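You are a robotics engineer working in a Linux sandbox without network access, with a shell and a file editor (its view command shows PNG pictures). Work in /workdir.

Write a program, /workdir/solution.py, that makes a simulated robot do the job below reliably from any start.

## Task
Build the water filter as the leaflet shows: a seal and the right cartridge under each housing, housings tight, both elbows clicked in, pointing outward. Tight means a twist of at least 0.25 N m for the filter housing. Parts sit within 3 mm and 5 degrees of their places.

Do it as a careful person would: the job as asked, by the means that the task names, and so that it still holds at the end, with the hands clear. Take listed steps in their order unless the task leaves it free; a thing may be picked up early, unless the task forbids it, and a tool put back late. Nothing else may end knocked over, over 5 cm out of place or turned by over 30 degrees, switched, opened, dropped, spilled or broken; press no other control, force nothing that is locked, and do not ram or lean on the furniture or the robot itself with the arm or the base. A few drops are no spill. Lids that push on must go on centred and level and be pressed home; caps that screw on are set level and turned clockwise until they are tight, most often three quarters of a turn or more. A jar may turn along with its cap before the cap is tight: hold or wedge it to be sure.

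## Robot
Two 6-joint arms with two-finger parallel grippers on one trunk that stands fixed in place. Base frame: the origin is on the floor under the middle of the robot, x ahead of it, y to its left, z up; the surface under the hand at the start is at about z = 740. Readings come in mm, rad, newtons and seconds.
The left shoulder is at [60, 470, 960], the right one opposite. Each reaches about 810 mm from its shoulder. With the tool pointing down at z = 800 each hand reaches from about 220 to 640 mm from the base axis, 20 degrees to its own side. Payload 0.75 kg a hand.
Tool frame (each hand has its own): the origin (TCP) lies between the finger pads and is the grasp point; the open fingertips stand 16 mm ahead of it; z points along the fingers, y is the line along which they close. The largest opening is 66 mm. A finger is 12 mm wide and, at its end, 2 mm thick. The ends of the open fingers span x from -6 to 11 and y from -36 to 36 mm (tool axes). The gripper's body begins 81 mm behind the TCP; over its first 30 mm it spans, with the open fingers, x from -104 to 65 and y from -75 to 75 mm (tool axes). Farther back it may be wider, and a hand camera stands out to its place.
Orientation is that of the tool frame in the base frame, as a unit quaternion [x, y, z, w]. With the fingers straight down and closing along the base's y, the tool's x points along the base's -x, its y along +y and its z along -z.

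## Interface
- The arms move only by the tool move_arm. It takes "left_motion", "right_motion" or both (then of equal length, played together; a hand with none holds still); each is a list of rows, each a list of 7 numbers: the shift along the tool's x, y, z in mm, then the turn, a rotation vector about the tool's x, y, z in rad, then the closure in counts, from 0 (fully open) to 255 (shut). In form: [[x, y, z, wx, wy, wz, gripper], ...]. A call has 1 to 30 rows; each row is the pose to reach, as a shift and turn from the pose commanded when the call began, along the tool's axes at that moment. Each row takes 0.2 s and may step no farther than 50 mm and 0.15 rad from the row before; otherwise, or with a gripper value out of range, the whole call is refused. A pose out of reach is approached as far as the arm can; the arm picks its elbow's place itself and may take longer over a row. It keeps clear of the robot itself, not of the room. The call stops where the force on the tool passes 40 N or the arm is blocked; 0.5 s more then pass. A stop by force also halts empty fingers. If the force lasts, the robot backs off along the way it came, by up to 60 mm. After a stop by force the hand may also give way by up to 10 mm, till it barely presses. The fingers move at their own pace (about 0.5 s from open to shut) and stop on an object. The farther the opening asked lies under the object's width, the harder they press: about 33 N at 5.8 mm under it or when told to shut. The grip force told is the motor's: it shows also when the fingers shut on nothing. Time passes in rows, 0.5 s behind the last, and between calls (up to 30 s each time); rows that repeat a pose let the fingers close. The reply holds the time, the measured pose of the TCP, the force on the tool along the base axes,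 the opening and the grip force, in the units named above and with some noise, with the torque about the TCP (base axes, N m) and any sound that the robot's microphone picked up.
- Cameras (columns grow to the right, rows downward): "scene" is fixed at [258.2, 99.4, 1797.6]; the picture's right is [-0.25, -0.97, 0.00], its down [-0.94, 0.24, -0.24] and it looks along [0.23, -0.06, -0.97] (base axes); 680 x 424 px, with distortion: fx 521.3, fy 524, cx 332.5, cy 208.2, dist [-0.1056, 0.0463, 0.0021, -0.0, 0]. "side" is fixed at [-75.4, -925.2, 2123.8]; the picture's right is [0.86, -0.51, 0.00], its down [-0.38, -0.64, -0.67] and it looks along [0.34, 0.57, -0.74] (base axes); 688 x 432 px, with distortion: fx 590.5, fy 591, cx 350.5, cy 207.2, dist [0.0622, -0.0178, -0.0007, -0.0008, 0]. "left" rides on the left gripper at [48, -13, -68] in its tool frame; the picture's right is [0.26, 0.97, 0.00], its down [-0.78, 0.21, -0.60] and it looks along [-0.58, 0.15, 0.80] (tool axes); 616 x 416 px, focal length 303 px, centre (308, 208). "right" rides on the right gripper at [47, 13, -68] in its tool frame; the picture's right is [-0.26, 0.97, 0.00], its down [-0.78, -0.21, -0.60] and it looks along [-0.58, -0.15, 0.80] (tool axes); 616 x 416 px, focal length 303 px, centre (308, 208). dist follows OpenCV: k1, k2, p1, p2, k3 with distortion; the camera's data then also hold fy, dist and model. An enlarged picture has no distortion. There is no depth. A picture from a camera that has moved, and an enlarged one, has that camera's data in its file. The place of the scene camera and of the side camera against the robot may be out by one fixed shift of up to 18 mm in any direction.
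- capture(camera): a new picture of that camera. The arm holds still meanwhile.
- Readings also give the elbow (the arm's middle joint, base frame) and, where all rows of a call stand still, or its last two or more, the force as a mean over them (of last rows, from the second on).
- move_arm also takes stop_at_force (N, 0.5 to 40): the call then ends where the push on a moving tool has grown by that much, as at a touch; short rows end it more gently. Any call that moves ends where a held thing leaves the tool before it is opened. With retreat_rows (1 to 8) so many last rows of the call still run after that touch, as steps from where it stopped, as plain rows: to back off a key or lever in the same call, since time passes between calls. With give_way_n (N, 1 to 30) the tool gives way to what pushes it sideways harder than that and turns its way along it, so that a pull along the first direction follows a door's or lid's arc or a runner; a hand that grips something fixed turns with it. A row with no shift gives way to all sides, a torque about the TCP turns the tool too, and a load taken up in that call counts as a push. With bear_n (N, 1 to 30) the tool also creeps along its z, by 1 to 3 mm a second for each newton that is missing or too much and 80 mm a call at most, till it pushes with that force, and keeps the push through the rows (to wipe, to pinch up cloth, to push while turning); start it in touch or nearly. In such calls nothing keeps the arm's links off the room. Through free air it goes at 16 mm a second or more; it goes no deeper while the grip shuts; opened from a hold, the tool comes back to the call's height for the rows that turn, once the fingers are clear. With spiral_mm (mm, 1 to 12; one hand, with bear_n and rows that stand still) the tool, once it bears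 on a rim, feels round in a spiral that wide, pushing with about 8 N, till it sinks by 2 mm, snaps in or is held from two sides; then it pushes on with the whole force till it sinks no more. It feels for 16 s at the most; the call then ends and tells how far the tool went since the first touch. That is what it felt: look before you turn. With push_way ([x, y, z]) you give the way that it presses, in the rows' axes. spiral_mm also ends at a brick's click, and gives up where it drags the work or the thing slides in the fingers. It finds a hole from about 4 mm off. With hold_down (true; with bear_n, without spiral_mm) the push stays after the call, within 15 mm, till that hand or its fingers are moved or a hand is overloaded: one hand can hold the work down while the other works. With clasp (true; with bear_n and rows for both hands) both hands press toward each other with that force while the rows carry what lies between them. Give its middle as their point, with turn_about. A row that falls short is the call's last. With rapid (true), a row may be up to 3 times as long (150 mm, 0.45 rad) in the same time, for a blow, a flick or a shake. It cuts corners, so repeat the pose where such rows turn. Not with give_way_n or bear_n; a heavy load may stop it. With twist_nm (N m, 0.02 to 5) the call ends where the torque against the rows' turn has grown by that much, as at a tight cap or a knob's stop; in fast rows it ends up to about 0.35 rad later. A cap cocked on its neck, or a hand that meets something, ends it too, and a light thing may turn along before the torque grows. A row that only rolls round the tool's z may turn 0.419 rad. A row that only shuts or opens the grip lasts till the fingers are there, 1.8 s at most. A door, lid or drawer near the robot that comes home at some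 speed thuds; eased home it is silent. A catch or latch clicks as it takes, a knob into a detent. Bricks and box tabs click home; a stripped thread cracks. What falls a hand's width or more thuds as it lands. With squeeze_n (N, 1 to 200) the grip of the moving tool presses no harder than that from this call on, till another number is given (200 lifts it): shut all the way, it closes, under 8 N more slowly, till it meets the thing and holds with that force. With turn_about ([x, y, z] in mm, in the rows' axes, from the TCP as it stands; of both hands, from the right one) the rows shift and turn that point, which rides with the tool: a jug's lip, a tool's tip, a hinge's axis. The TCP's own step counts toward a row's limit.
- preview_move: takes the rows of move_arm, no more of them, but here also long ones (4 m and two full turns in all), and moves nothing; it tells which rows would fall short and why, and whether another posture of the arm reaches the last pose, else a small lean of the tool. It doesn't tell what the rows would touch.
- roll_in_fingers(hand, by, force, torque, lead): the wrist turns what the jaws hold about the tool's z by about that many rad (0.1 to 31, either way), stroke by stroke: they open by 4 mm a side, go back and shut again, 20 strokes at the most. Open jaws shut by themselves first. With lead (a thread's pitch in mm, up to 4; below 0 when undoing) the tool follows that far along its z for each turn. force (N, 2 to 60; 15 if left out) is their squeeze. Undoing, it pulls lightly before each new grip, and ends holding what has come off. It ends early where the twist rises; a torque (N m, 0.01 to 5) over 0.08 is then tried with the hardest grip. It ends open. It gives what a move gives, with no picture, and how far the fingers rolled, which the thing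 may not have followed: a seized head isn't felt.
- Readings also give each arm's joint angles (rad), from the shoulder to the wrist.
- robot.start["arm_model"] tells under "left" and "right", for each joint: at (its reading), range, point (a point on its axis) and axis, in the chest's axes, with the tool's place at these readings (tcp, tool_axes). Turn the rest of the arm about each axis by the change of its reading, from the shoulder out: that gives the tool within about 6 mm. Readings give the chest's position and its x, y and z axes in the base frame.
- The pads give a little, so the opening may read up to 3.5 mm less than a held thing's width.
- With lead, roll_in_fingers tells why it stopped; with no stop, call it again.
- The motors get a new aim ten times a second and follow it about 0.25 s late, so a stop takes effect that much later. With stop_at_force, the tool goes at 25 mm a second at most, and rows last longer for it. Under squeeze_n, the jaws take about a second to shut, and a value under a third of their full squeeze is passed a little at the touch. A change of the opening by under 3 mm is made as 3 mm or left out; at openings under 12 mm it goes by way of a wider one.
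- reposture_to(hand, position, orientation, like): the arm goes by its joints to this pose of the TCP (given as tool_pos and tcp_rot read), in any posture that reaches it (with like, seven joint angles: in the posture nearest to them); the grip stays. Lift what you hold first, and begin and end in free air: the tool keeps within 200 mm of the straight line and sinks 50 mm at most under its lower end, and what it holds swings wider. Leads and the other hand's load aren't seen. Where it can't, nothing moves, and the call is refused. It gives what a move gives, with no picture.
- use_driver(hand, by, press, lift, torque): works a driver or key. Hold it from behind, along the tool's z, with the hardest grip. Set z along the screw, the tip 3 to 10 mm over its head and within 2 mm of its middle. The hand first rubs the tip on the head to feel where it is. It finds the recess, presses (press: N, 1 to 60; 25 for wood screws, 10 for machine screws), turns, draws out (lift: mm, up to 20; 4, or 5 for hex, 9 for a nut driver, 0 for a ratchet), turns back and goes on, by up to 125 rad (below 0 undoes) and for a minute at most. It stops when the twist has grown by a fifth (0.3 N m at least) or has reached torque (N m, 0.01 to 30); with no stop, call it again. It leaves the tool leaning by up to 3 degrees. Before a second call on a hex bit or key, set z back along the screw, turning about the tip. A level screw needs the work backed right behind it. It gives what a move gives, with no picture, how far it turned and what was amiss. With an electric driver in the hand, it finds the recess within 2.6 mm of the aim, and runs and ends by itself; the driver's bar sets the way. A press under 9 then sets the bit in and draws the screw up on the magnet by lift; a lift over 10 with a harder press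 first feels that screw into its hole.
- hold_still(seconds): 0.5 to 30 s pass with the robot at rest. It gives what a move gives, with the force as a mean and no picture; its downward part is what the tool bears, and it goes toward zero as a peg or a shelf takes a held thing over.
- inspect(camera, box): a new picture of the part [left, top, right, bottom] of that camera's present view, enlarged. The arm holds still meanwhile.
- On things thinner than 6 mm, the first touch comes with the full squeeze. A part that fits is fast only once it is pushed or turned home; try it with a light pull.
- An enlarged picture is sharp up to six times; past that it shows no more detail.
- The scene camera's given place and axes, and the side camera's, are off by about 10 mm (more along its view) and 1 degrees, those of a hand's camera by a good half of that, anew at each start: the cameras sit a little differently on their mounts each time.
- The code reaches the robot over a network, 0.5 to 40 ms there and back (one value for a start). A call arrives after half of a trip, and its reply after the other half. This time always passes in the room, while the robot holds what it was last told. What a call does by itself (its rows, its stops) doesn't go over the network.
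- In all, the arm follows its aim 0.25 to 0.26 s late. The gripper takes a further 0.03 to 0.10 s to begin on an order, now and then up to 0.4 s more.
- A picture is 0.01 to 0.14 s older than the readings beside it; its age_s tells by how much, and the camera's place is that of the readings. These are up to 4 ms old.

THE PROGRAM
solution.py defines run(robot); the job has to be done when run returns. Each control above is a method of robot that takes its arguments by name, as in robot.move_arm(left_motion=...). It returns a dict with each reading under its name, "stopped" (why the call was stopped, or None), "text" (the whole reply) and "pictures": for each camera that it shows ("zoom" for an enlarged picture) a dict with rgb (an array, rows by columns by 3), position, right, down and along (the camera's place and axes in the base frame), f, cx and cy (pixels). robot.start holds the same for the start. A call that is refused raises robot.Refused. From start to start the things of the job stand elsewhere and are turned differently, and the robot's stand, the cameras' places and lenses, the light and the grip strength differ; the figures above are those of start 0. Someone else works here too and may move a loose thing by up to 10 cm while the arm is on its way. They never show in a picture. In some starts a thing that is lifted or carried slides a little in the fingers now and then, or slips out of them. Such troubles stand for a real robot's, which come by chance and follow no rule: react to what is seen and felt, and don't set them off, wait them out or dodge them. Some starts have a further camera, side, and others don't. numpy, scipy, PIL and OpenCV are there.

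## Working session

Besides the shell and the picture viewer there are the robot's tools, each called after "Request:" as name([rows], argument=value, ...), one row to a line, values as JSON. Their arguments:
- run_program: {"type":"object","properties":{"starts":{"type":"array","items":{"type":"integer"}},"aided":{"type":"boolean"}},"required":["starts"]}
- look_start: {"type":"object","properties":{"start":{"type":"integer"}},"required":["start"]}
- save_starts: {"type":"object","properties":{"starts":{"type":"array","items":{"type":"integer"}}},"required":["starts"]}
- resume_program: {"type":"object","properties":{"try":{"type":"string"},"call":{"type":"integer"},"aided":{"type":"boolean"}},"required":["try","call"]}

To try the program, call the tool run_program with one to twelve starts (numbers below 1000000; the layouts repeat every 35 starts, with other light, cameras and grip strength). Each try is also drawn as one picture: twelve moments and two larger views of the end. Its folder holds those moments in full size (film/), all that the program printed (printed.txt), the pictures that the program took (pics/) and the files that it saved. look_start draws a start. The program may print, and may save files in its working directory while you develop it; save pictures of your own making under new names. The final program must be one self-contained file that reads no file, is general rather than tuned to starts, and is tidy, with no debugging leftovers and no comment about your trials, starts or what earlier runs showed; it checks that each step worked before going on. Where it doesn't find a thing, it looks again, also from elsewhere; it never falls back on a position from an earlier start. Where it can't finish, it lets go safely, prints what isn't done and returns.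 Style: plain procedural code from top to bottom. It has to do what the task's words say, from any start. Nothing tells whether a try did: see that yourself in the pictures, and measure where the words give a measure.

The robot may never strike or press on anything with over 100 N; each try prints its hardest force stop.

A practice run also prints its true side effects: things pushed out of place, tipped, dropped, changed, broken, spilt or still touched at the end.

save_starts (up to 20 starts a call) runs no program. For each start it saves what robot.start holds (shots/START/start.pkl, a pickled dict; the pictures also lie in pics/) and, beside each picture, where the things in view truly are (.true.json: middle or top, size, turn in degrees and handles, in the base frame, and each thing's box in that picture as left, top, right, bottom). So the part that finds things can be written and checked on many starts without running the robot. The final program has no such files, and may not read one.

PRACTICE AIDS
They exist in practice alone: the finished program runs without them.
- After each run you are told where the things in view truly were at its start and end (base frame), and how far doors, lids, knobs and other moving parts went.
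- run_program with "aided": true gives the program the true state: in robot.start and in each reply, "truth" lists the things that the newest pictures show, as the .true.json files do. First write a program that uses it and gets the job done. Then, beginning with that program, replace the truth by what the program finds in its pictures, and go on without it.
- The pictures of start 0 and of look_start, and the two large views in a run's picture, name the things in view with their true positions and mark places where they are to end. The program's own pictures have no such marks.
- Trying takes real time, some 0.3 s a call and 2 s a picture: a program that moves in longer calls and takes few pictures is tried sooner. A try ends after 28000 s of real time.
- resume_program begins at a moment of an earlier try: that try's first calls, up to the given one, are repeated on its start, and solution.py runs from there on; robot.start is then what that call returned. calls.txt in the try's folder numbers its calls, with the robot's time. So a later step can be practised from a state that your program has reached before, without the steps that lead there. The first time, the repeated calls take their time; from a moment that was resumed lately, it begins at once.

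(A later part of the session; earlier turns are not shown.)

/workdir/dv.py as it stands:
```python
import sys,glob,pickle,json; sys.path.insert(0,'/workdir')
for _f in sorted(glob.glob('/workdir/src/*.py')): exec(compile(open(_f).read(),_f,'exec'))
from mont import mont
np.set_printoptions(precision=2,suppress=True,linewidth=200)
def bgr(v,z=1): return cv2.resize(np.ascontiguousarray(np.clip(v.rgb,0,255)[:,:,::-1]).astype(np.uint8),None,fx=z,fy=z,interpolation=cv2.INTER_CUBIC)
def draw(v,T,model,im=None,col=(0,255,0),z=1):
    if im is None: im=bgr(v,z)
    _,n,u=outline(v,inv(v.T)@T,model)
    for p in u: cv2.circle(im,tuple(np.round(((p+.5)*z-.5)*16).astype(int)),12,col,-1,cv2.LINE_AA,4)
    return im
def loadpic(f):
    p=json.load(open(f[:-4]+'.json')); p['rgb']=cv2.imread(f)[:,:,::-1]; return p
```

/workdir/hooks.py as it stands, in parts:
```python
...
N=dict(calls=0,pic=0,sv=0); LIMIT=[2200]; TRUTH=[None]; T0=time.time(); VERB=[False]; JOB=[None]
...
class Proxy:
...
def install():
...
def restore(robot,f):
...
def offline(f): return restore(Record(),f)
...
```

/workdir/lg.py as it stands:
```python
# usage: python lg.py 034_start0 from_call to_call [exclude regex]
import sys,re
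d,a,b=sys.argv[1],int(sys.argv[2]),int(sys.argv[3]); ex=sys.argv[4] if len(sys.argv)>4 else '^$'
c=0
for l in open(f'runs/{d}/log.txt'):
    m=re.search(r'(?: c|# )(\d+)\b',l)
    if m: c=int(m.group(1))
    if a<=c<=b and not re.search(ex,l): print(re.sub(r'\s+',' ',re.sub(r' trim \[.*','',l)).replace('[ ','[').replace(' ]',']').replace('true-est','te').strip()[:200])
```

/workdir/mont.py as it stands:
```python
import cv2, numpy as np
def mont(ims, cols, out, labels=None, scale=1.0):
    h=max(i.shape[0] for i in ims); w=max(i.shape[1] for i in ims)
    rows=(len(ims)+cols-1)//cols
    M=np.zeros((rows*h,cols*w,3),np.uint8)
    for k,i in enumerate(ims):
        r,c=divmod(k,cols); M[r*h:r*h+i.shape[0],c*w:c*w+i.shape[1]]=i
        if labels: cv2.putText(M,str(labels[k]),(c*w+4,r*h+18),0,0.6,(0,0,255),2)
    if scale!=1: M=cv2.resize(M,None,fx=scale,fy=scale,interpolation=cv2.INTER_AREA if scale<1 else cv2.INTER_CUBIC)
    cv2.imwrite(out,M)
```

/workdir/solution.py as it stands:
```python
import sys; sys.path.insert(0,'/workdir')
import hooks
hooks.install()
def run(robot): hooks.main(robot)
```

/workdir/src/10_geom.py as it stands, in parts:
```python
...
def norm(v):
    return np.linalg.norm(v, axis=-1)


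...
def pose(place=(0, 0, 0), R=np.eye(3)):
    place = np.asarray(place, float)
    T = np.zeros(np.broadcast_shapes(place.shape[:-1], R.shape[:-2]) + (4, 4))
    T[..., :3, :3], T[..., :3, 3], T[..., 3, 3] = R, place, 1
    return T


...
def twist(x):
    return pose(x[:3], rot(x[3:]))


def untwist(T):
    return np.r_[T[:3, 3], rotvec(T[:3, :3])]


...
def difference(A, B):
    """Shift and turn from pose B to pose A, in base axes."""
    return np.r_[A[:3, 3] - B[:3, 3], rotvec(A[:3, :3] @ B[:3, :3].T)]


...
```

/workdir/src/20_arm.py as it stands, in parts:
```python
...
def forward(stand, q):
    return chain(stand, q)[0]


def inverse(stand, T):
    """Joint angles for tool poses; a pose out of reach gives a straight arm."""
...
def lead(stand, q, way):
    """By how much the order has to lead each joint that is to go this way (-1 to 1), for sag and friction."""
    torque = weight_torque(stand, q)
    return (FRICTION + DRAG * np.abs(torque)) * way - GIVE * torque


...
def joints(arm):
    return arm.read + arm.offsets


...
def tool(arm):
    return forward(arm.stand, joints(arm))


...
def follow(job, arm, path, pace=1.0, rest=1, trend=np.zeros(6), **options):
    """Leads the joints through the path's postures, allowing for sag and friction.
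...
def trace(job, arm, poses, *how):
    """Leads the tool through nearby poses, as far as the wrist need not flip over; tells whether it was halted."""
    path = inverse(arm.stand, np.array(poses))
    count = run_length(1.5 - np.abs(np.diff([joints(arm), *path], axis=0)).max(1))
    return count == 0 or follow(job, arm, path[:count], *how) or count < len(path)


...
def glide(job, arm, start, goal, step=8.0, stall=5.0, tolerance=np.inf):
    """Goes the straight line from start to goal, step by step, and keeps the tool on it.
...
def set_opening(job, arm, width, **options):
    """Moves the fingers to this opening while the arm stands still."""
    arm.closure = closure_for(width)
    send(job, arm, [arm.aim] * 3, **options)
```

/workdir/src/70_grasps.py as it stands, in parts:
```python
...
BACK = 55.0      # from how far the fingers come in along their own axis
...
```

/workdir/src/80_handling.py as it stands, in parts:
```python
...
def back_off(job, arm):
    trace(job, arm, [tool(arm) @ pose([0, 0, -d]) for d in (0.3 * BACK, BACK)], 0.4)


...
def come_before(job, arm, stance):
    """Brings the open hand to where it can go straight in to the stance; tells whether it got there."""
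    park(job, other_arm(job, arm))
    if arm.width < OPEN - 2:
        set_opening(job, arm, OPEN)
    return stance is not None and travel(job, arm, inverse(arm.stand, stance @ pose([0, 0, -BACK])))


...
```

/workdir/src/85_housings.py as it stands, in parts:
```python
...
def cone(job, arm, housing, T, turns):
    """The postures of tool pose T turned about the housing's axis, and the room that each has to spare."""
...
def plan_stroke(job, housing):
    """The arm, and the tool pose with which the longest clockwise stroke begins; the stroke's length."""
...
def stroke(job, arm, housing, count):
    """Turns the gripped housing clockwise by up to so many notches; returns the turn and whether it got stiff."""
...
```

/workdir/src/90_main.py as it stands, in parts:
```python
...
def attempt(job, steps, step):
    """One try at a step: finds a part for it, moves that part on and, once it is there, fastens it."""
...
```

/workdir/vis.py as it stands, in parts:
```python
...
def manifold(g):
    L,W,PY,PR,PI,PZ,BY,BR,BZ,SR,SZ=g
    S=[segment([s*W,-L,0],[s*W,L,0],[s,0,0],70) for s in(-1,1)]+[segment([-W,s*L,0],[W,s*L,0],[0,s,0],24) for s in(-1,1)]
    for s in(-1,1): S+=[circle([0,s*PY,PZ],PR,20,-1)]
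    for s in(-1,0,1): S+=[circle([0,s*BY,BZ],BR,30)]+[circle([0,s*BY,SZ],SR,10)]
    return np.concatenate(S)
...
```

```bash
cd /workdir && python lg.py 042_start167 484 760 "shut c" | cut -c1-220
```

```text
ATTEMPT housing at the inlet end try 1 c487 t865 real 1199 waited 891
plan c487 housing [623. 459. 768.] lean 91 left tilt 110 w 55.2 roll False cost 7.7 to [277. 4. 770.] final False
fit34 c489 look_at share 0.10 n 6 moved [1.7 -0.2 0.6] [4.1 1.5 3.8] lean 90.6 | te [58.4 50.2 0.3] tilt 90 yaw -50.0
look_out c490 left True [6. 52. 197.]
look_out c492 left True [-51. -176. 79.]
fit35 c493 anyhow share 0.25 n 55 at [649.3 468.6 770.7] par 82 lean 91.0 hd -59.1 | te [34.1 39.6 -1.6] tilt 90 yaw -50.0
study c493 housing False [623. 459. 768.]
pick c493 False
search2 c500 [('housing', ([693.0, 504.0, 768.0], 0.67))]
ATTEMPT housing at the inlet end try 2 c500 t884 real 1225 waited 910
plan c500 housing [693. 504. 768.] lean 91 left tilt 120 w 55.2 roll False cost 9.2 to [277. 4. 770.] final False
fit36 c502 look_at share 0.27 n 23 moved [0.5 1.4 1.2] [-0.5 -0.5 0.] lean 90.7 | te [-9.7 3.1 -0.3] tilt 90 yaw -50.0
look_out c503 left True [-35. 39. 195.]
look_out c505 left True [-102. -150. 78.]
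fit37 c506 anyhow share 0.87 n 211 at [691.3 503.8 769.8] par 71 lean 90.2 hd 131.3 | te [-8. 4.4 -0.8] tilt 90 yaw -50.0
study c506 housing True [693. 504. 768.]
pick c506 False
ATTEMPT housing at the inlet end try 3 c513 t908 real 1252 waited 933
plan c513 housing [691. 504. 770.] lean 90 left tilt 110 w 55.2 roll False cost 9.3 to [277. 4. 770.] final False
fit38 c515 look_at share 0.45 n 50 moved [-0. 0.5 0.2] [4.6 4.1 -0.4] lean 90.4 | te [-7.9 3.9 -0.9] tilt 90 yaw -50.0
glide c522 short -0.0 [0.7 0.5 0.3 0.1 -0. 0.] F [-12.6 -0.2 2.8]
pick c524 True
glide c533 short 2.0 [1.8 -0.1 -2. -0.2 -0.2 -0.1] F [-5.6 11.1 4.7]
lower c533 True
set_down c533 True
fit39 c537 look_at share 0.62 n 68 moved [1.1 0.3 1.3] [4.4 7.6 -0.1] lean 90.6 | te [-5. 2.4 -1.1] tilt 90 yaw -30.0
ATTEMPT housing at the inlet end try 4 c544 t950 real 1298 waited 976
plan c544 housing [309. 60. 770.] lean 91 left tilt 60 w 55.2 roll False cost 3.0 to [485. 81. 791.] final True
fit40 c546 look_at share 0.86 n 100 moved [0. 0.3 -0.3] [6.1 10.8 -0.4] lean 90.7 | te [-5.1 2.1 -0.8] tilt 90 yaw -30.0
glide c553 short -0.4 [0.1 -0.8 0.8 0.2 -0.1 0.2] F [-5.3 4.5 3.4]
pick c555 True
look_out c559 right True [-185. 3. 76.]
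fit41 c560 look_at_load share 0.94 n 63 moved [0. -0.6 -0.6] [-1. 0.8 -3.4] lean 1.3 | te [-6.6 3. -0.] tilt 1 yaw 146.0
glide c565 short 2.2 [0. -0.5 -2.2 0.1 0.1 -0.] F [1.6 -0.8 2.3]
fit42 c566 look_at_load share 0.96 n 73 moved [0. -0.5 -0.1] [0. 0.1 -1.4] lean 0.1 | te [-6.4 3.7 0.9] tilt 1 yaw 146.0
glide c575 short -0.2 [0.1 0.6 0.2 -0. 0.2 0.2] F [-11.3 4.2 0.8]
fit43 c576 look_at_load share 0.94 n 119 moved [0.1 0.2 0.2] [0.2 0.1 10.7] lean 0.3 | te [-6.5 4.2 0.] tilt 1 yaw 145.0
glide c581 short 6.4 [-2.2 1.2 -6.4 0.8 0.7 -0.1] F [-6. 3. 6.8] STALL clear 30.3
lower c581 True
set_down c581 True
stroke c582 12 of 66 False [1.5 -1.7 46.8] [-0.08, -0.05, 0.09] [-13.6, 7.1, 3.5]
plan_stroke ('left', 10, np.False_, 25)
glide c593 short 1.7 [-0.6 0.6 -1.8 0.1 0. -0.1] F [0.5 -1.3 2.9]
stroke c595 144 of 144 False [-1.7 -0.4 114.9] [-0.02, -0.07, 0.14] [-12.9, 9.5, -0.3]
stroke c599 144 of 144 False [-2.6 -3.4 115.6] [-0.11, 0.06, 0.09] [-13.3, 9.6, -0.3]
stroke c603 144 of 144 False [-2.6 -4.2 114.3] [-0.01, 0.0, 0.16] [-15.3, 10.8, -0.5]
stroke c607 144 of 144 False [-2.8 -3. 113.4] [0.13, -0.06, 0.16] [-12.4, 9.7, -0.3]
stroke c611 144 of 144 False [0.1 -3.6 113.] [-0.12, -0.08, 0.14] [-15.1, 10.7, -0.1]
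stroke c615 144 of 144 False [-1.2 -3. 112.2] [0.11, 0.0, 0.14] [-5.9, 4.5, 0.9]
stroke c619 144 of 144 False [-3.1 -3.5 110.2] [0.02, -0.07, 0.14] [-14.2, 10.7, 0.2]
stroke c623 144 of 144 False [-3.6 -3.6 110.1] [-0.04, 0.0, 0.15] [-13.8, 10.2, -0.4]
stroke c627 144 of 144 False [-2.2 -4.3 109.6] [0.17, -0.03, 0.1] [-9.6, 7.1, 1.1]
stroke c631 144 of 144 False [-2.5 -3.4 110.6] [0.08, 0.04, 0.2] [-14.5, 10.2, -0.1]
stroke c635 144 of 144 False [-1.8 -4.5 109.3] [-0.07, -0.09, 0.12] [-14.3, 10.6, 0.2]
stroke c639 144 of 144 False [-0.9 -2.9 109.7] [-0.05, -0.14, 0.11] [-14.6, 11.0, 0.2]
stroke c643 144 of 144 False [-1.1 -3.4 109.] [0.0, 0.08, 0.15] [-13.2, 9.9, -0.2]
stroke c647 144 of 144 False [-1. -4.2 108.4] [0.1, 0.04, 0.06] [-6.9, 4.4, 0.3]
stroke c651 144 of 144 False [-1.2 -2.7 110.1] [-0.04, -0.07, 0.14] [-13.7, 10.7, 0.2]
stroke c655 144 of 144 False [-2.5 -2.9 110.3] [0.09, -0.08, 0.1] [-15.1, 11.8, 0.4]
screw_on c659 False
look_out c660 left True [-155. -104. 79.]
fit44 c661 fit_at_seat share 0.95 n 131 moved [-0.6 0.5 -0.5] [-0.1 0.1 32.1] lean 0.2 | te [-5.8 3.3 0.5] tilt 0 yaw 1.0
fasten c661 False
ATTEMPT housing at the inlet end try 5 c668 t1295 real 1727 waited 1401
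plan_stroke ('left', 10, np.False_, 25)
glide c679 short 3.8 [-1.4 1.4 -3.8 0.8 0.8 -0.1] F [1.1 -2.5 2.4] STALL clear 33.5
stroke c681 143 of 144 False [-0.2 -2.1 111.] [-0.22, -0.21, 0.28] [-7.8, 5.1, 6.5]
stroke c685 144 of 144 False [0.8 -3.6 86.5] [-0.13, -0.17, 0.13] [-10.0, 8.3, 6.2]
# 689 stopped in row 17 (left hand): the torque grew by the amount asked []
stroke c689 94 of 144 True [-3.7 3.5 91.7] [0.0, 0.33, -0.17] [8.2, -7.4, 3.6]
nip c700 0.13 [2.9 -1.5 -3.9 -0.1 -0.28 -0.07]
stroke c704 144 of 144 False [0.8 -6.1 109.2] [0.11, -0.02, 0.07] [-6.8, 4.4, 2.0]
stroke c708 144 of 144 False [-1. -4.5 108.5] [-0.01, 0.02, 0.16] [-11.8, 8.1, 1.8]
stroke c712 144 of 144 False [0.9 -3.8 108.1] [-0.12, -0.1, 0.13] [-11.5, 10.0, 1.1]
stroke c716 144 of 144 False [0.2 -3.9 105.9] [-0.02, -0.08, 0.15] [-10.1, 7.3, 1.9]
stroke c720 144 of 144 False [-0.2 -5.2 105.7] [-0.01, 0.03, 0.12] [-11.1, 8.3, 1.2]
stroke c724 144 of 144 False [-0.1 -4.7 105.2] [-0.09, -0.14, 0.07] [-11.5, 9.9, 1.4]
stroke c728 144 of 144 False [0.5 -5.7 105.9] [-0.06, -0.19, 0.09] [-11.0, 8.2, 2.0]
stroke c732 143 of 144 False [-0.7 -5. 106.5] [-0.03, 0.01, 0.18] [-10.3, 7.3, 2.9]
stroke c736 143 of 144 False [0.2 -6. 105.2] [-0.04, -0.14, 0.09] [-12.9, 8.4, -0.3]
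stroke c740 144 of 144 False [0.1 -4.6 105.6] [-0.06, -0.11, 0.17] [-11.2, 9.0, 1.8]
stroke c744 144 of 144 False [-1.4 -4.5 106.4] [-0.05, -0.08, 0.16] [-10.1, 6.4, 1.4]
stroke c748 143 of 144 False [-0.9 -5.4 105.8] [0.01, -0.03, 0.16] [-11.3, 9.5, 2.2]
stroke c752 143 of 144 False [-1.2 -5.5 106.5] [0.02, -0.05, 0.14] [-11.7, 8.8, 1.9]
screw_on c756 False
look_out c757 left True [-156. -103. 73.]
fit45 c758 fit_at_seat share 0.90 n 125 moved [-0.2 -0.1 -0.5] [-0.1 0.4 21.8] lean 0.4 | te [-6.3 2.9 0.5] tilt 0 yaw -66.0
fasten c758 False
```

```bash
cd /workdir && cat src/70_grasps.py; cat > d2.py <<'E'
from hooks import *
for f,y in (('042_start112/state_a384',-PITCH),('042_start123/state_a373',-PITCH),('042_start29/state_a452',-PITCH),('042_start167/state_a668',PITCH)):
    job=offline(f'runs/{f}.pkl'); seat=job.manifold.T@pose([0,y,THREAD_START])
    h=min([p for p in job.parts if p.kind is HOUSING and p.T is not None],key=lambda p:norm(p.T[:3,3]-seat[:3,3])); h.T=seat
    arm,start,count=plan_stroke(job,h)
    q,sp=cone(job,arm,h,start,-NOTCH*np.arange(count))
    print(f,arm.hand,count,'start',q[0],'end',q[-1],'minq3',q[:,2].min().round(2),'back',inverse(arm.stand,start@pose([0,0,-BACK])))
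E
python d2.py
```

```text
# ---------------------------------------------------------------- grasps and plans

BACK = 55.0      # from how far the fingers come in along their own axis
REGRASP = 6.0    # what it costs to put a thing down on the way
ROLLS = (0.0, np.pi)


def make_grasp(point, R, contact, width, cost):
    """The tool, with axes R, has its contact point on this point of the thing."""
    return Record(T=pose(np.array(point, float) - R @ contact, R), contact=contact, width=width, cost=cost)


def body_grasps(width, heights):
    """Grasps across a round body; heights maps each height of the grasp to its cost."""
    return [make_grasp([0, 0, z], tool_axes(tilt, 0, roll), [PAD, 0, 3], width, cost + 0.5 * (roll > 0))
            for z, cost in heights.items() for tilt in np.radians(np.arange(0, 141, 10)) for roll in ROLLS
            if z + 55 * (tilt > 1) > 80]


def seal_grasps():
    """Grasps by a seal's wall, with the lowest corner of the fingertips a little under its middle."""
    grasps = []
    for depth, cost in ((3.2, 0.0), (1.7, 2.0)):
        for tilt in np.radians(np.arange(0, 51, 10)):
            for roll in ROLLS:
                R = tool_axes(tilt, 0, roll)
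                share = min(tilt / 0.6, 1)
                corner, lift = [PAD + 5 * np.cos(roll) * share, 0, 16], 5 * np.sin(tilt) * (1 - share)
                grasps += [make_grasp([0, side * 26.3, 2 - depth + lift], R, corner, 4.0,
                                      cost + 0.5 * (roll > 0) + 4 * tilt ** 2 / depth) for side in (-1, 1)]
    return grasps


def elbow_grasps(step=10, skews=(-0.4, 0, 0.4), slants=np.zeros((1, 3))):
    """Grasps from either side of an elbow: from end to end of its branch or stem, or else across one of them.

    Skews turn the grasps across about their limb; slants (rotation vectors) set the others askew.
    """
    grasps, swap, contact = [], spin(1, np.pi / 2), [PAD, 0, 11.7]
    for side, roll in product((np.pi / 2, -np.pi / 2), ROLLS):
        extra = 0.5 * (roll > 0)
        for tilt, slant in product(np.radians(np.arange(30, 151, step)), slants):
            R, cost = rot(slant) @ tool_axes(tilt, side, roll), extra + 12 * norm(slant)
            grasps += [make_grasp([8, 0, 18.1], R, contact, 34 + 4 * norm(slant), cost),
                       make_grasp([0, 0, 6.15], swap @ R, contact, 43.7, 1.5 + cost)]
        for tilt, skew in product(np.radians(np.arange(85, 146, 1.5 * step)), skews):
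            R, S = tool_axes(tilt, side + skew, roll), swap @ tool_axes(np.pi - tilt, side + skew, roll)
            grasps += [make_grasp([0, 0, 3.5], R, contact, 18, 3.5 + extra),
                       make_grasp([16.5, 0, 18.1], S, contact, 15.7, 3 + extra)]
    return grasps


def grasps_of(kind):
    if kind is SEAL:
        return seal_grasps()
    if kind is HOUSING:
        return body_grasps(55.2, {104: 0.0, 75: 1.0, 40: 1.5})
    return elbow_grasps() if kind in ELBOWS else body_grasps(41, {82: 0.0, 55: 1.5})


def opening_for(width):
    return np.minimum(OPEN, width + np.where(width < 10, 9, 14))


def stance_costs(job, arm, blocks, T, width, rise):
    """How awkward each tool pose is for taking or leaving a thing; infinite where it won't do.

    From each pose the tool has to get out both ways: back along its axis, and up by rise.
    """
    shape, T = T.shape[:-2], T.reshape(-1, 4, 4)
    openings = np.broadcast_to(opening_for(width), shape).ravel()
    cost = np.full(len(T), np.inf)
    chosen = np.flatnonzero((T[:, 2, 2] < -0.25) & (np.abs(T[:, 2, 1]) < 0.6))
    ways = np.stack([T[chosen], T[chosen] @ pose([0, 0, -BACK]), shifted(T[chosen], rise * UP)], 1)
    q = inverse(arm.stand, ways)
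    good = (slack(q).min(1) > 0) & (np.ptp(q, axis=1).max(1) < 1.0)
    chosen, ways, q = chosen[good], ways[good], q[good]
    if len(chosen):
        fingers = finger_points(OPEN)
        at_tip = fingers[:, 2] > -5
        fingers = fingers + (openings[chosen, None, None] - OPEN) / 2 * np.sign(fingers) * [0, 1, 0]
        tips = clearance(blocks, apply(ways[:, 0], fingers[:, at_tip]))
        rest = np.minimum(clearance(blocks, *arm_balls(arm, q)),
                          clearance(blocks, apply(ways, fingers[:, None, ~at_tip]))).min(1)
        cost[chosen] = np.where((tips > -1.5) & (rest > 2), (
            2 * np.maximum(1 - tips / 5, 0) + 8 * np.maximum(-tips, 0) + 5 * np.maximum(1 - rest / 16, 0) ** 2
            + 4 * np.maximum(1 - slack(q).min(1) / 0.25, 0) ** 2 + 10 * T[chosen, 2, 1] ** 2
            + 1.5 * (1 + T[chosen, 2, 2]) + 0.15 * q[:, 0, 3] ** 2 + 0.03 * q[:, 0, 5] ** 2), np.inf)
    return cost.reshape(shape)


def spins(count):
    return pose(R=spin(2, wrap(fan(count))))


def grasp_costs(job, thing, grasps, T, turns, rise=35, turn_cost=0.0):
    """For each hand and grasp, the cost of holding the thing at pose T, turned about its axis as suits best."""
    blocks = obstacles(job, [thing])
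    poses = T @ turns @ np.array([g.T for g in grasps])[:, None]
    widths = np.array([[g.width] for g in grasps])
    return np.array([(stance_costs(job, arm, blocks, poses, widths, rise) + turn_cost).min(1)
                     for arm in job.arms.values()])


def stopovers(job, thing, rests=None):
    """Poses on free parts of the table in which a thing may be put down on its way: at rest, or else as given."""
    spots = grid((60, 300, 0), 30) + np.r_[job.manifold.T[0, 3] - 175, 0, TABLE]
    blocks = obstacles(job, [thing])
    room = np.min([[np.min(norm(apply(part.T, cuboid(-part.half, part.half) * [1, t, 1])[:, :2] - spot[:2]))
                    for spot in spots] for part in blocks for t in (0, 0.5, 1)], 0)
    chosen = []
    for spot in spots[np.argsort(0.12 * np.abs(spots[:, 1]) - np.minimum(room, 130))]:
        if len(chosen) < 4 and all(norm(spot - other) > 100 for other in chosen):
            chosen.append(spot)
    if rests is None:
        rests = thing.kind.rests
        rests = rests[::2] if thing.kind in ELBOWS else rests[:1] + rests[1::len(rests) // 12 or 1]
    poses = [shifted(rest, spot * [1, 1, 0]) for spot in chosen for rest in rests]
    return [T for T in poses if room_for(job, thing, T) > 20]


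def lowest(thing):
    return apply(thing.T, surface_points(thing.kind))[:, 2].min()


def above_table(thing):
    """The thing's pose, raised if as measured it would sink into the table."""
    return shifted(thing.T, max(0, TABLE - lowest(thing) - 0.3) * UP)


def setback(thing, hand, grasp):
    """What speaks against a grasp from the tries that failed: the more, the more alike they were."""
    return sum((norm(grasp.T[:3, 3] - move.grasp.T[:3, 3]) < 12) * (abs(grasp.width - move.grasp.width) < 3)
               * (1.5 + 1.5 * (hand == move.arm.hand) + 1.5 * np.allclose(grasp.T, move.grasp.T))
               for move in thing.failed)


def pick_costs(job, thing, grasps, turns):
    """For each hand and grasp, the cost of taking the thing up from where it is."""
    own = np.array([[grasp.cost + setback(thing, hand, grasp) for grasp in grasps] for hand in job.arms])
    return own + grasp_costs(job, thing, grasps, above_table(thing), turns)


def cheapest_leg(job, grasps, costs, goals):
    """The leg for the least of the costs, which are given by goal, hand and grasp; or None."""
    if not np.isfinite(costs).any():
        return None
    k, h, g = np.unravel_index(costs.argmin(), costs.shape)
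    return Record(arm=list(job.arms.values())[h], grasp=grasps[g], goal=goals[k], cost=costs.min())


def plan(job, thing, goal):
    """The first leg of the cheapest way to bring a thing to its goal, or None.

    A leg names the arm, the grasp and where the thing goes: the goal, or a stopover on the table.
    """
    grasps = grasps_of(thing.kind)
    own = np.array([g.cost for g in grasps])
    free = spins(1 if thing.kind in ELBOWS else 36)
    first = pick_costs(job, thing, grasps, free)
    last = grasp_costs(job, thing, grasps, goal.T, spins(36), goal.stages[0], goal.turn_cost(36))
    stops = [table_goal(thing, T) for T in stopovers(job, thing)] if (first + last).min() > REGRASP + 2 else []
    rest = last[None]
    if stops:
        middles = np.array([grasp_costs(job, thing, grasps, stop.T, free[::2]) for stop in stops])
        onward = REGRASP + (middles + own + last).min((1, 2))
        onward = np.minimum(onward, REGRASP + (middles + own + (middles + onward[:, None, None]).min(0)).min((1, 2)))
        rest = np.concatenate([rest, middles + onward[:, None, None]])
    return cheapest_leg(job, grasps, first + rest, [goal] + stops)


def plan_shift(job, elbow):
    """A leg that moves an elbow that is hard to get at, just as it lies, to a free part of the table; or None."""
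    grasps = elbow_grasps(5, np.linspace(-1.5, 1.5, 13), grid((0, 0.5, 0.4), (1, 0.25, 0.2)))
    first = pick_costs(job, elbow, grasps, spins(1))
    best = np.argsort(first.min(0))[:30]
    grasps = [grasps[k] for k in best]
    as_it_lies = resting(elbow.T[:3, :3], elbow.kind.middle, middle(elbow)[2] - lowest(elbow), fan(8))
    stops = [table_goal(elbow, T) for T in stopovers(job, elbow, as_it_lies)]
    costs = np.array([first[:, best] + grasp_costs(job, elbow, grasps, stop.T, spins(1)) for stop in stops])
    return cheapest_leg(job, grasps, costs, stops)


def make_goal(T, stages, looks, slack, fixed=False, aimed=False):
    """Where a thing is to go, the heights over that pose by which it comes down, at how many of them it is
    measured, and how far over the pose it may stay.

    Unless fixed, it may be turned about its axis; if aimed, such a turn has to be made good later.
    """
    def turn_cost(count):
        turn = np.abs(wrap(fan(count)))
        return np.where(turn < 0.01, 0, np.inf if fixed else aimed * 1.5 * turn)
    return Record(T=T, stages=stages, looks=looks, slack=slack, turn_cost=turn_cost, final=looks > 0)


def table_goal(thing, T):
    return make_goal(shifted(T, 0.5 * UP), (35, -2), 0, 20, fixed=thing.kind in ELBOWS)


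def best_stance(job, arm, thing, T, G, width, rise, turn_cost):
    """The best tool pose for the grasp G of a thing at pose T, turned about its axis; or None."""
    poses = T @ spins(len(turn_cost)) @ G
    cost = stance_costs(job, arm, obstacles(job, [thing]), poses, width, rise) + turn_cost
    cost += 0.3 * np.abs(inverse(arm.stand, poses) - joints(arm)).max(1)
    return poses[cost.argmin()] if np.isfinite(cost.min()) else None
042_start112/state_a384 right 25 start [ 0.64  0.88  0.71  0.08  1.71 -2.7 ] end [ 0.66  0.6   1.23  0.04  1.15 -0.19] minq3 0.71 back [ 0.63  1.05  0.2   0.09  2.06 -2.68]
042_start123/state_a373 right 24 start [ 0.67  0.91  0.68  0.42  1.44 -1.35] end [ 0.94  0.93  0.63 -0.43  1.48  1.38] minq3 0.63 back [ 0.63  0.88  0.56  0.42  1.59 -1.33]
042_start29/state_a452 left 23 start [ 0.95  0.9   0.69 -0.41  1.42  1.31] end [ 0.68  0.92  0.65  0.43  1.45 -1.33] minq3 0.65 back [ 0.99  0.86  0.59 -0.41  1.55  1.29]
042_start167/state_a668 left 25 start [ 0.79  0.83  0.79 -0.16  1.44  1.12] end [ 0.69  0.92  0.63  0.18  1.58 -1.51] minq3 0.63 back [ 0.81  0.82  0.64 -0.16  1.61  1.11]
```

```bash
cd /workdir && cat > t42.py <<'E'
import sys; sys.path.insert(0,'/workdir')
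import hooks
hooks.install()
from hooks import *
import dv
def run(robot):
    robot=Proxy(robot); job=restore(robot,'/workdir/runs/042_start123/state_a283.pkl'); JOB[0]=job; steps=job.steps
    step=steps[6]; old=dv.send; S={}
    def d6(A,B): return (difference(A,B)*[1,1,1,57,57,57]).round(1)
    def send(job,arm,aims,**k):
        a0=arm.aim; r=old(job,arm,aims,**k)
        st=robot.last['stopped']
        if st:
            row=int(st.split()[3]); S['row']=aims[row-1]; S['aims']=aims; S['k']=row; S['guess']=arm.aim; S['read']=forward(arm.nominal_stand,arm.read)
            print('STOP',N['calls'],st[:70],'| rowaim-guess',d6(aims[row-1],arm.aim),'F',arm.wrench, 'rowaim-read',d6(aims[row-1],S['read']))
        elif S.get('on'): print('   c',N['calls'],'aim-expected',d6(arm.aim,forward(arm.nominal_stand,arm.read+lead(arm.nominal_stand,arm.read,arm.way))),'F',arm.wrench,arm.width)
        if st: S['on']=True
        return r
    dv.send=send
    attempt(job,steps,step); S['on']=False
    h=step.part; print('done',h is not None)
    if h is None: return
    for n,(rest,pace) in enumerate(((1,1),(1,1),(1,0.5))):
        arm,start,count=plan_stroke(job,h)
        if not come_before(job,arm,start): print('no way'); return
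        def desync():
            out=[]
            q0=joints(arm)
            for s in (1,-1,1,-1):
                follow(job,arm,[q0+s*0.03*np.array([1,-1,1,1,1,1])],0.3,2)
                out.append(untwist(inv(arm.aim)@forward(arm.nominal_stand,arm.read+lead(arm.nominal_stand,arm.read,arm.way))))
            return arm.aim@twist(np.mean(out,0))@inv(arm.aim)
        arm.trim*=0; D=desync(); arm.aim=D@arm.aim; D=desync(); print('before: desync',d6(D@arm.aim,arm.aim))
        glide(job,arm,start@pose([0,0,-0.8*BACK]),start,12,8,1.5); print('trim',arm.trim*1e3)
        set_opening(job,arm,0,squeeze_n=24); S.clear()
        print(stroke(job,arm,h,count)); S['on']=True
        if 'row' not in S: set_opening(job,arm,OPEN); back_off(job,arm); continue
        set_opening(job,arm,OPEN); back_off(job,arm); S['on']=False
        D=desync(); true=D@S['guess']
        print('true-guess',d6(true,S['guess']),'true-read',d6(true,S['read']),'true-row',[d6(true,S['aims'][j]) for j in range(max(S['k']-2,0),S['k']+1)])
        arm.aim=D@arm.aim
E
cp t42.py solution.py
```

```text
(no output)
```

Request:
resume_program(try="042_start123", call=283, aided=true)

```text
start 123: the program ran to its end; ended at 764 s after 156 calls; force stops 0; side effects: none; picture: runs/043_start123/film.png
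truly, at the start (base frame, mm): seal ring middle [523.0, -246.0, 760.0], turned -97.0 degrees; sediment cartridge middle [489.0, 525.0, 791.0], turned -30.0 degrees; seal ring middle [511.0, -335.0, 760.0], turned -97.0 degrees; carbon cartridge middle [324.0, 311.0, 791.0], turned -52.0 degrees; seal ring middle [580.0, -298.0, 760.0], turned -97.0 degrees; softener cartridge middle [487.0, 298.0, 791.0], turned -92.0 degrees; filter housing middle [602.0, 125.0, 769.0], turned -39.0 degrees; filter housing middle [574.0, 353.0, 811.0], turned -71.0 degrees; filter housing middle [582.0, 441.0, 811.0], turned -91.0 degrees; red elbow middle [534.0, -399.0, 757.0], turned -175.0 degrees; blue elbow middle [667.0, -326.0, 749.0], turned -41.0 degrees; parts board middle [546.0, -326.0, 750.0], turned -97.0 degrees
truly, at the end (base frame, mm): seal ring middle [480.0, 135.0, 782.0], turned -1.0 degrees; sediment cartridge middle [481.0, 134.0, 843.0], turned -73.0 degrees; seal ring middle [481.0, -35.0, 782.0], turned -33.0 degrees; carbon cartridge middle [479.0, 49.0, 843.0], turned -25.0 degrees; seal ring middle [481.0, 49.0, 782.0], turned -32.0 degrees; softener cartridge middle [480.0, -36.0, 843.0], turned -95.0 degrees; filter housing middle [480.0, -35.0, 855.0], turned -165.0 degrees; filter housing middle [574.0, 353.0, 811.0], turned -71.0 degrees; filter housing middle [582.0, 441.0, 811.0], turned -91.0 degrees; red elbow middle [534.0, -399.0, 757.0], turned -175.0 degrees; blue elbow middle [667.0, -326.0, 749.0], turned -41.0 degrees; parts board middle [546.0, -326.0, 750.0], turned -97.0 degrees; leaflet middle [773.0, 133.0, 873.0], turned -90.0 degrees
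66.0
   c 87 aim-expected [-0.6  4.4  2.5  0.4 -0.  -0.6] F [14.7   6.3  -2.3  -0.15  0.08  0.  ] 66.0
done True
before: desync [-1.1  0.6 -0.2  0.   0.   0. ]
trim [ 0.23  0.84 -7.82 -2.39  4.68  2.36]
STOP 104 stopped in row 2 (right hand): the torque grew by the amount asked; th | rowaim-guess [ -0.6   0.8   5.7   0.8   0.2 -10.5] F [-12.9   -9.4   -3.7   -0.03   0.07  -0.38] rowaim-read [  1.8   4.1  27.7   2.4  -1.6 -10.6]
(np.float64(0.024076615496471554), True)
   c 105 aim-expected [ 1.4 -0.1 -0.7 -0.1 -0.  -1.1] F [-7.2  -4.9  -1.3   0.1   0.06  0.03] 66.0
   c 106 aim-expected [-0.8 -0.1  4.6  0.3 -0.1 -0.8] F [ 0.1   0.8  -4.4  -0.01 -0.14  0.04] 66.0
true-guess [ 0.2 -0.5 -1.  -0.   0.1  1.1] true-read [ 2.6  2.8 21.   1.7 -1.6  1.1] true-row [array([ 1.1, -1.4, -6.8, -0.5,  0.2,  5.7]), array([ 0.8, -1.3, -6.7, -0.8, -0.1, 11.6]), array([ 0.5, -1.3, -6.6, -1.1, -0.4, 17.6])]
before: desync [-0.2  0.  -0.1 -0.1  0.  -0. ]
trim [ 0.45 -2.58 -3.49  0.48 -0.24  0.8 ]
STOP 128 stopped in row 2 (right hand): the torque grew by the amount asked; th | rowaim-guess [ -0.9   1.6   6.7   1.1   0.2 -10.3] F [-13.3   -8.7   -4.8    0.03   0.01  -0.47] rowaim-read [  1.6   4.9  28.7   2.7  -1.6 -10.4]
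(np.float64(0.02786502837231719), True)
   c 129 aim-expected [ 0.9 -0.3 -2.9  0.  -0.2 -1. ] F [-3.7  -2.9   1.4  -0.1   0.02 -0.08] 66.0
   c 130 aim-expected [-1.   0.4  0.5  0.3  0.1 -1.1] F [-2.1  -1.1  -4.6   0.   -0.19  0.03] 66.0
true-guess [-0.8 -0.7 -2.  -0.   0.3  1.1] true-read [ 1.7  2.6 20.   1.7 -1.3  1.1] true-row [array([ 0.4, -2.4, -8.8, -0.8,  0.4,  5.5]), array([ 0.1, -2.2, -8.7, -1.1,  0.1, 11.5]), array([-0.2, -2.1, -8.6, -1.4, -0.3, 17.4])]
before: desync [-0.8  0.2 -1.1 -0.2  0.  -0.1]
trim [-1.81 -2.7  -6.31  0.86  1.39  1.18]
STOP 150 stopped in row 2 (right hand): the torque grew by the amount asked; th | rowaim-guess [  0.5   0.2   7.4   0.9  -0.2 -10.4] F [-13.9   -8.7   -1.9   -0.05   0.04  -0.41] rowaim-read [  2.9   3.4  29.3   2.4  -2.  -10.4]
(np.float64(0.029301737943079775), True)
   c 151 aim-expected [ 0.4  0.3 -2.9  0.   0.1 -1. ] F [-14.    -9.5   -1.2    0.08   0.03  -0.15] 66.0
   c 152 aim-expected [-1.3  2.1  2.5  0.2  0.3 -1.2] F [ 0.8   1.7  -3.8   0.05 -0.11  0.02] 66.0
true-guess [-0.1 -1.4 -3.6 -0.5 -0.1  1.3] true-read [ 2.4  1.8 18.3  1.3 -1.8  1.3] true-row [array([ -0.3,  -1.7, -11.1,  -1. ,   0.4,   5.7]), array([ -0.5,  -1.6, -11. ,  -1.3,   0.1,  11.7]), array([ -0.7,  -1.4, -11. ,  -1.7,  -0.2,  17.6])]
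```

```bash
cd /workdir && head -24 runs/043_start123/printed.txt | cut -c1-220; python lg.py 043_start123 66 90 | cut -c1-200
```

```text
STOP 78 stopped in row 18 (right hand): the torque grew by the amount asked; t | rowaim-guess [-3.   2.5 -3.8  0.2  0.6 -9.3] F [ 7.4   9.3   2.8  -0.21  0.08 -0.54] rowaim-read [ 0.3  5.9 17.7  1.8 -1.2 -9.2]
   c 79 aim-expected [ 0.4  0.1  2.5  0.  -0.  -0.6] F [ 7.    7.3   0.7  -0.06  0.13 -0.12] 66.0
   c 80 aim-expected [ 3.   0.4  3.4  0.4 -0.3 -1.1] F [-14.9  -10.6   -1.2    0.01  -0.09  -0.13] 66.0
   c 81 aim-expected [ 0.2 -0.6  3.2  0.   0.3 -1.1] F [-3.7  -2.2  -0.2  -0.04  0.12  0.13] 56.1
   c 82 aim-expected [ 0.1 -0.1 -0.   0.1  0.3 -1.2] F [ 8.9   7.   -1.5   0.06  0.4   0.57] 56.1
   c 83 aim-expected [ 0.2 -0.2  0.1  0.1  0.7 -1.9] F [19.9  14.4  -0.2  -0.07  0.44  0.84] 56.4
   c 84 aim-expected [-0.1  0.1 -0.  -0.1  0.1  0.1] F [ 9.9   9.1  -3.    0.14  0.23 -0.15] 56.4
   c 85 aim-expected [ 2.3  1.4  0.6  0.4 -0.3 -0.3] F [11.2   8.9  -1.4   0.11  0.   -0.17] 66.0
   c 86 aim-expected [-0.5  1.3  1.7  0.3  0.1 -0.9] F [ 0.7   0.8  -4.7   0.12 -0.05  0.02] 66.0
   c 87 aim-expected [-0.6  4.4  2.5  0.4 -0.  -0.6] F [14.7   6.3  -2.3  -0.15  0.08  0.  ] 66.0
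done True
before: desync [-1.1  0.6 -0.2  0.   0.   0. ]
trim [ 0.23  0.84 -7.82 -2.39  4.68  2.36]
STOP 104 stopped in row 2 (right hand): the torque grew by the amount asked; th | rowaim-guess [ -0.6   0.8   5.7   0.8   0.2 -10.5] F [-12.9   -9.4   -3.7   -0.03   0.07  -0.38] rowaim-read [  1.8   4.1  27.7   2.4  -1.
(np.float64(0.024076615496471554), True)
   c 105 aim-expected [ 1.4 -0.1 -0.7 -0.1 -0.  -1.1] F [-7.2  -4.9  -1.3   0.1   0.06  0.03] 66.0
   c 106 aim-expected [-0.8 -0.1  4.6  0.3 -0.1 -0.8] F [ 0.1   0.8  -4.4  -0.01 -0.14  0.04] 66.0
true-guess [ 0.2 -0.5 -1.  -0.   0.1  1.1] true-read [ 2.6  2.8 21.   1.7 -1.6  1.1] true-row [array([ 1.1, -1.4, -6.8, -0.5,  0.2,  5.7]), array([ 0.8, -1.3, -6.7, -0.8, -0.1, 11.6]), array([ 0.5, -1.3, -6.6, -1.1, -0.4
before: desync [-0.2  0.  -0.1 -0.1  0.  -0. ]
trim [ 0.45 -2.58 -3.49  0.48 -0.24  0.8 ]
STOP 128 stopped in row 2 (right hand): the torque grew by the amount asked; th | rowaim-guess [ -0.9   1.6   6.7   1.1   0.2 -10.3] F [-13.3   -8.7   -4.8    0.03   0.01  -0.47] rowaim-read [  1.6   4.9  28.7   2.7  -1.
(np.float64(0.02786502837231719), True)
   c 129 aim-expected [ 0.9 -0.3 -2.9  0.  -0.2 -1. ] F [-3.7  -2.9   1.4  -0.1   0.02 -0.08] 66.0
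   c 130 aim-expected [-1.   0.4  0.5  0.3  0.1 -1.1] F [-2.1  -1.1  -4.6   0.   -0.19  0.03] 66.0
stroke c66 138 of 138 False [1.8 -0.9 113.3] [-0.21, 0.17, 0.17] [-9.8, -15.9, -0.5]
shut c69 -> 57.5 20.1
stroke c70 138 of 138 False [1.4 -0.6 112.] [0.54, -0.17, 0.19] [-12.0, -16.4, -0.5]
shut c73 -> 56.4 19.3
stroke c74 138 of 138 False [1.9 -1.2 111.3] [0.3, -0.21, 0.15] [-11.4, -16.7, 0.4]
shut c77 -> 56.8 19.4
# 78 stopped in row 18 (right hand): the torque grew by the amount asked []
stroke c78 99 of 138 True [5.1 1.2 110.2] [-0.21, 0.08, -0.54] [7.4, 9.3, 2.8]
shut c81 -> 56.1 33.3
nip c84 0.84 [9.9 9.1 -3. 0.14 0.23 -0.15]
screw_on c86 True
look_out c87 right True [57. -180. 74.]
fit5 c88 fit_at_seat share 0.81 n 112 moved [0.3 -0.3 0.1] [0. 0.1 41.1] lean 0.1 | te [3.8 2.3 -0.1] tilt 0 yaw -165.0
fasten c88 True
```

```bash
cd /workdir && cat > d3.py <<'E'
import pickle,glob,numpy as np
R=[]
for f in glob.glob('runs/04[02]_*/trace.pkl'):
    for t in pickle.load(open(f,'rb')): R.append((t[7][2],np.linalg.norm(t[6][:3])))
R=np.array(R)
for a in (0.3,0.45,0.55,0.65,0.75,0.85,1.0,1.2,1.5):
    m=(R[:,0]>=a)&(R[:,0]<a+(0.15 if a in(0.3,0.85) else 0.1 if a<0.8 else 0.25))
    if m.any(): print(a,m.sum(),np.percentile(R[m,1],[50,90,99,100]).round(1))
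E
python d3.py; grep -h "force on the tool passed" runs/0{37,38,40,42}_*/log.txt | cut -c1-120; python lg.py 040_start27 330 372 | grep -n -B6 -A3 "passed its" | cut -c1-200
```

```text
0.3 31 [16.2 20.8 22.6 23. ]
0.45 75 [21.1 23.4 25.3 27.8]
0.55 176 [13.4 22.4 24.9 25.8]
0.65 373 [ 9.4 21.3 24.3 25.2]
0.75 610 [ 7.3 18.9 23.  24.7]
0.85 1096 [ 6.7 16.7 20.3 26.1]
1.0 2024 [ 7.1 14.  16.3 18.9]
1.2 1464 [ 7.3 12.4 14.6 20.2]
1.5 1398 [ 8.5 10.6 12.7 26.2]
   # 592 stopped in row 6 (left hand): the force on the tool passed its limit at 40 N (the readings are from after the s
   # 365 stopped in row 5 (right hand): the force on the tool passed its limit at 40 N (the readings are from after the 
   # 366 stopped in row 3 (right hand): the force on the tool passed its limit at 46 N (the readings are from after the 
```

```bash
cd /workdir && cat > d3.py <<'E'
from hooks import *
job=offline('runs/042_start123/state_tf366.pkl'); arm=job.arms['right']
print(arm.width,arm.closure,arm.wrench,tool(arm)[:3,3]-(job.manifold.T@pose([0,-PITCH,THREAD_START]))[:3,3]); print(job.report[:1500])
E
python d3.py; sed -n 357,369p runs/042_start123/calls.txt; python lg.py 040_start27 570 600 | cut -c1-200;  sed -n 586,595p runs/040_start27/calls.txt
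```

```text
66.0 0 [-4.4  -4.2  -0.9   0.12 -0.08  0.04] [ -0.12  -9.95 115.82]
time_s: 646.4
left_tool_pos: [271.1, 625.3, 1097.8]
left_tcp_rot: [-0.304, 0.952, 0.016, 0.006]
left_wrist_force: [0.2, -0.2, -0.5]
left_wrist_torque: [0.03, 0.03, 0.05]
left_gripper_width: 65.5
left_grasp_force: 0.0
left_joint angles: [-0.614, -0.328, 0.0, 1.784, -0.026, 1.665, 0.0]
left_elbow: [27.1, 446.9, 1262.9]
right_tool_pos: [479.8, -42.1, 907.6]
right_tcp_rot: [0.815, -0.523, -0.203, -0.142]
right_wrist_force: [-4.4, -4.2, -0.9]
right_wrist_torque: [0.12, -0.08, 0.04]
right_gripper_width: 66.0
right_grasp_force: 0.1
right_joint angles: [0.639, 0.881, 0.0, 0.763, 0.492, 1.388, -1.428]
right_elbow: [276.0, -309.2, 1105.1]
right joints allow a turn about the tool's z of: [4.363, -1.571]
chest position: [0.0, -0.2, 960.0]
chest axes: [[1.0, -0.0001, 0.0], [0.0001, 1.0, 0.0], [0.0, 0.0, 1.0]]
stops so far: 2, the hardest at 46 N
stopped in row 3 (right hand): the force on the tool passed its limit at 46 N (the readings are from after the stop); the commanded pose is now the measured one
357 630.4 s move_arm
358 634.1 s move_arm
359 635.4 s move_arm
360 638.9 s move_arm
361 640.2 s move_arm
362 641.5 s move_arm
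363 642.7 s move_arm
364 644.0 s move_arm
365 645.4 s move_arm
366 646.4 s move_arm
367 648.7 s move_arm
368 648.7 s inspect
369 653.9 s move_arm
shut c571 -> 57.3 20.1
stroke c572 120 of 120 False [1.3 1. 110.6] [0.15, -0.17, 0.17] [-14.4, 9.5, 1.9]
shut c575 -> 57.3 20.0
stroke c576 120 of 120 False [1.3 1. 109.6] [0.19, -0.07, 0.16] [-12.2, 9.0, 1.4]
shut c579 -> 57.3 19.8
stroke c580 120 of 120 False [1.5 1. 108.4] [0.11, -0.1, 0.13] [-13.2, 9.3, 0.7]
shut c583 -> 57.3 19.0
# 584 stopped in row 20 (left hand): the torque grew by the amount asked []
stroke c584 106 of 120 True [0.4 -0.8 106.7] [0.22, 0.07, -0.18] [8.2, -4.5, 3.3]
shut c587 -> 56.7 33.1
nip c590 0.85 [8.4 -18.8 -0.2 0.32 0.11 0.85]
# 592 stopped in row 6 (left hand): the force on the tool passed its limit at 40 N (the readings are from after the stop) []
screw_on c592 True
look_out c593 left True [-184. -14. 69.]
fit48 c594 fit_at_seat share 0.93 n 130 moved [-0.3 0.5 -0.3] [-0.1 -0.1 29.3] lean 0.1 | te [-4.8 3.2 0.3] tilt 0 yaw -177.0
fasten c594 True
ATTEMPT housing at the inlet end try 1 c599 t1042 real 1426 waited 1058
plan c599 housing [622. 458. 768.] lean 91 left tilt 110 w 55.2 roll False cost 7.7 to [278. 4. 770.] final False
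586 1025.4 s move_arm
587 1026.8 s move_arm
588 1028.1 s move_arm
589 1029.5 s move_arm
590 1030.8 s move_arm
591 1032.2 s move_arm
592 1033.9 s move_arm
593 1035.5 s move_arm
594 1035.5 s inspect
595 1041.8 s move_arm
```

```bash
cd /workdir && grep -n -i "housing" src/40_things.py | head; sed -n '/^def housing_model/,/^def /p' src/40_things.py; ls runs/042_start123/film; python pk.py 2 1 042_start123:27,28
```

```text
61:HOUSING = make_kind(
62:    "housing",
88:LONG = CARTRIDGES + [HOUSING]
89:PARTS = [HOUSING] * 3 + CARTRIDGES + ELBOWS + [SEAL] * 3
114:            + doubt(T, T, 0, [0, 0, 0.3 * (kind is HOUSING)]))
157:    slope = np.arccos(1 - (k + 0.5) / count * (2 if kind is HOUSING or kind in ELBOWS else 1))
00_0s.png
01_74s.png
02_126s.png
03_163s.png
04_231s.png
05_331s.png
06_462s.png
07_643s.png
08_893s.png
09_1048s.png
10_1224s.png
11_1409s.png
```

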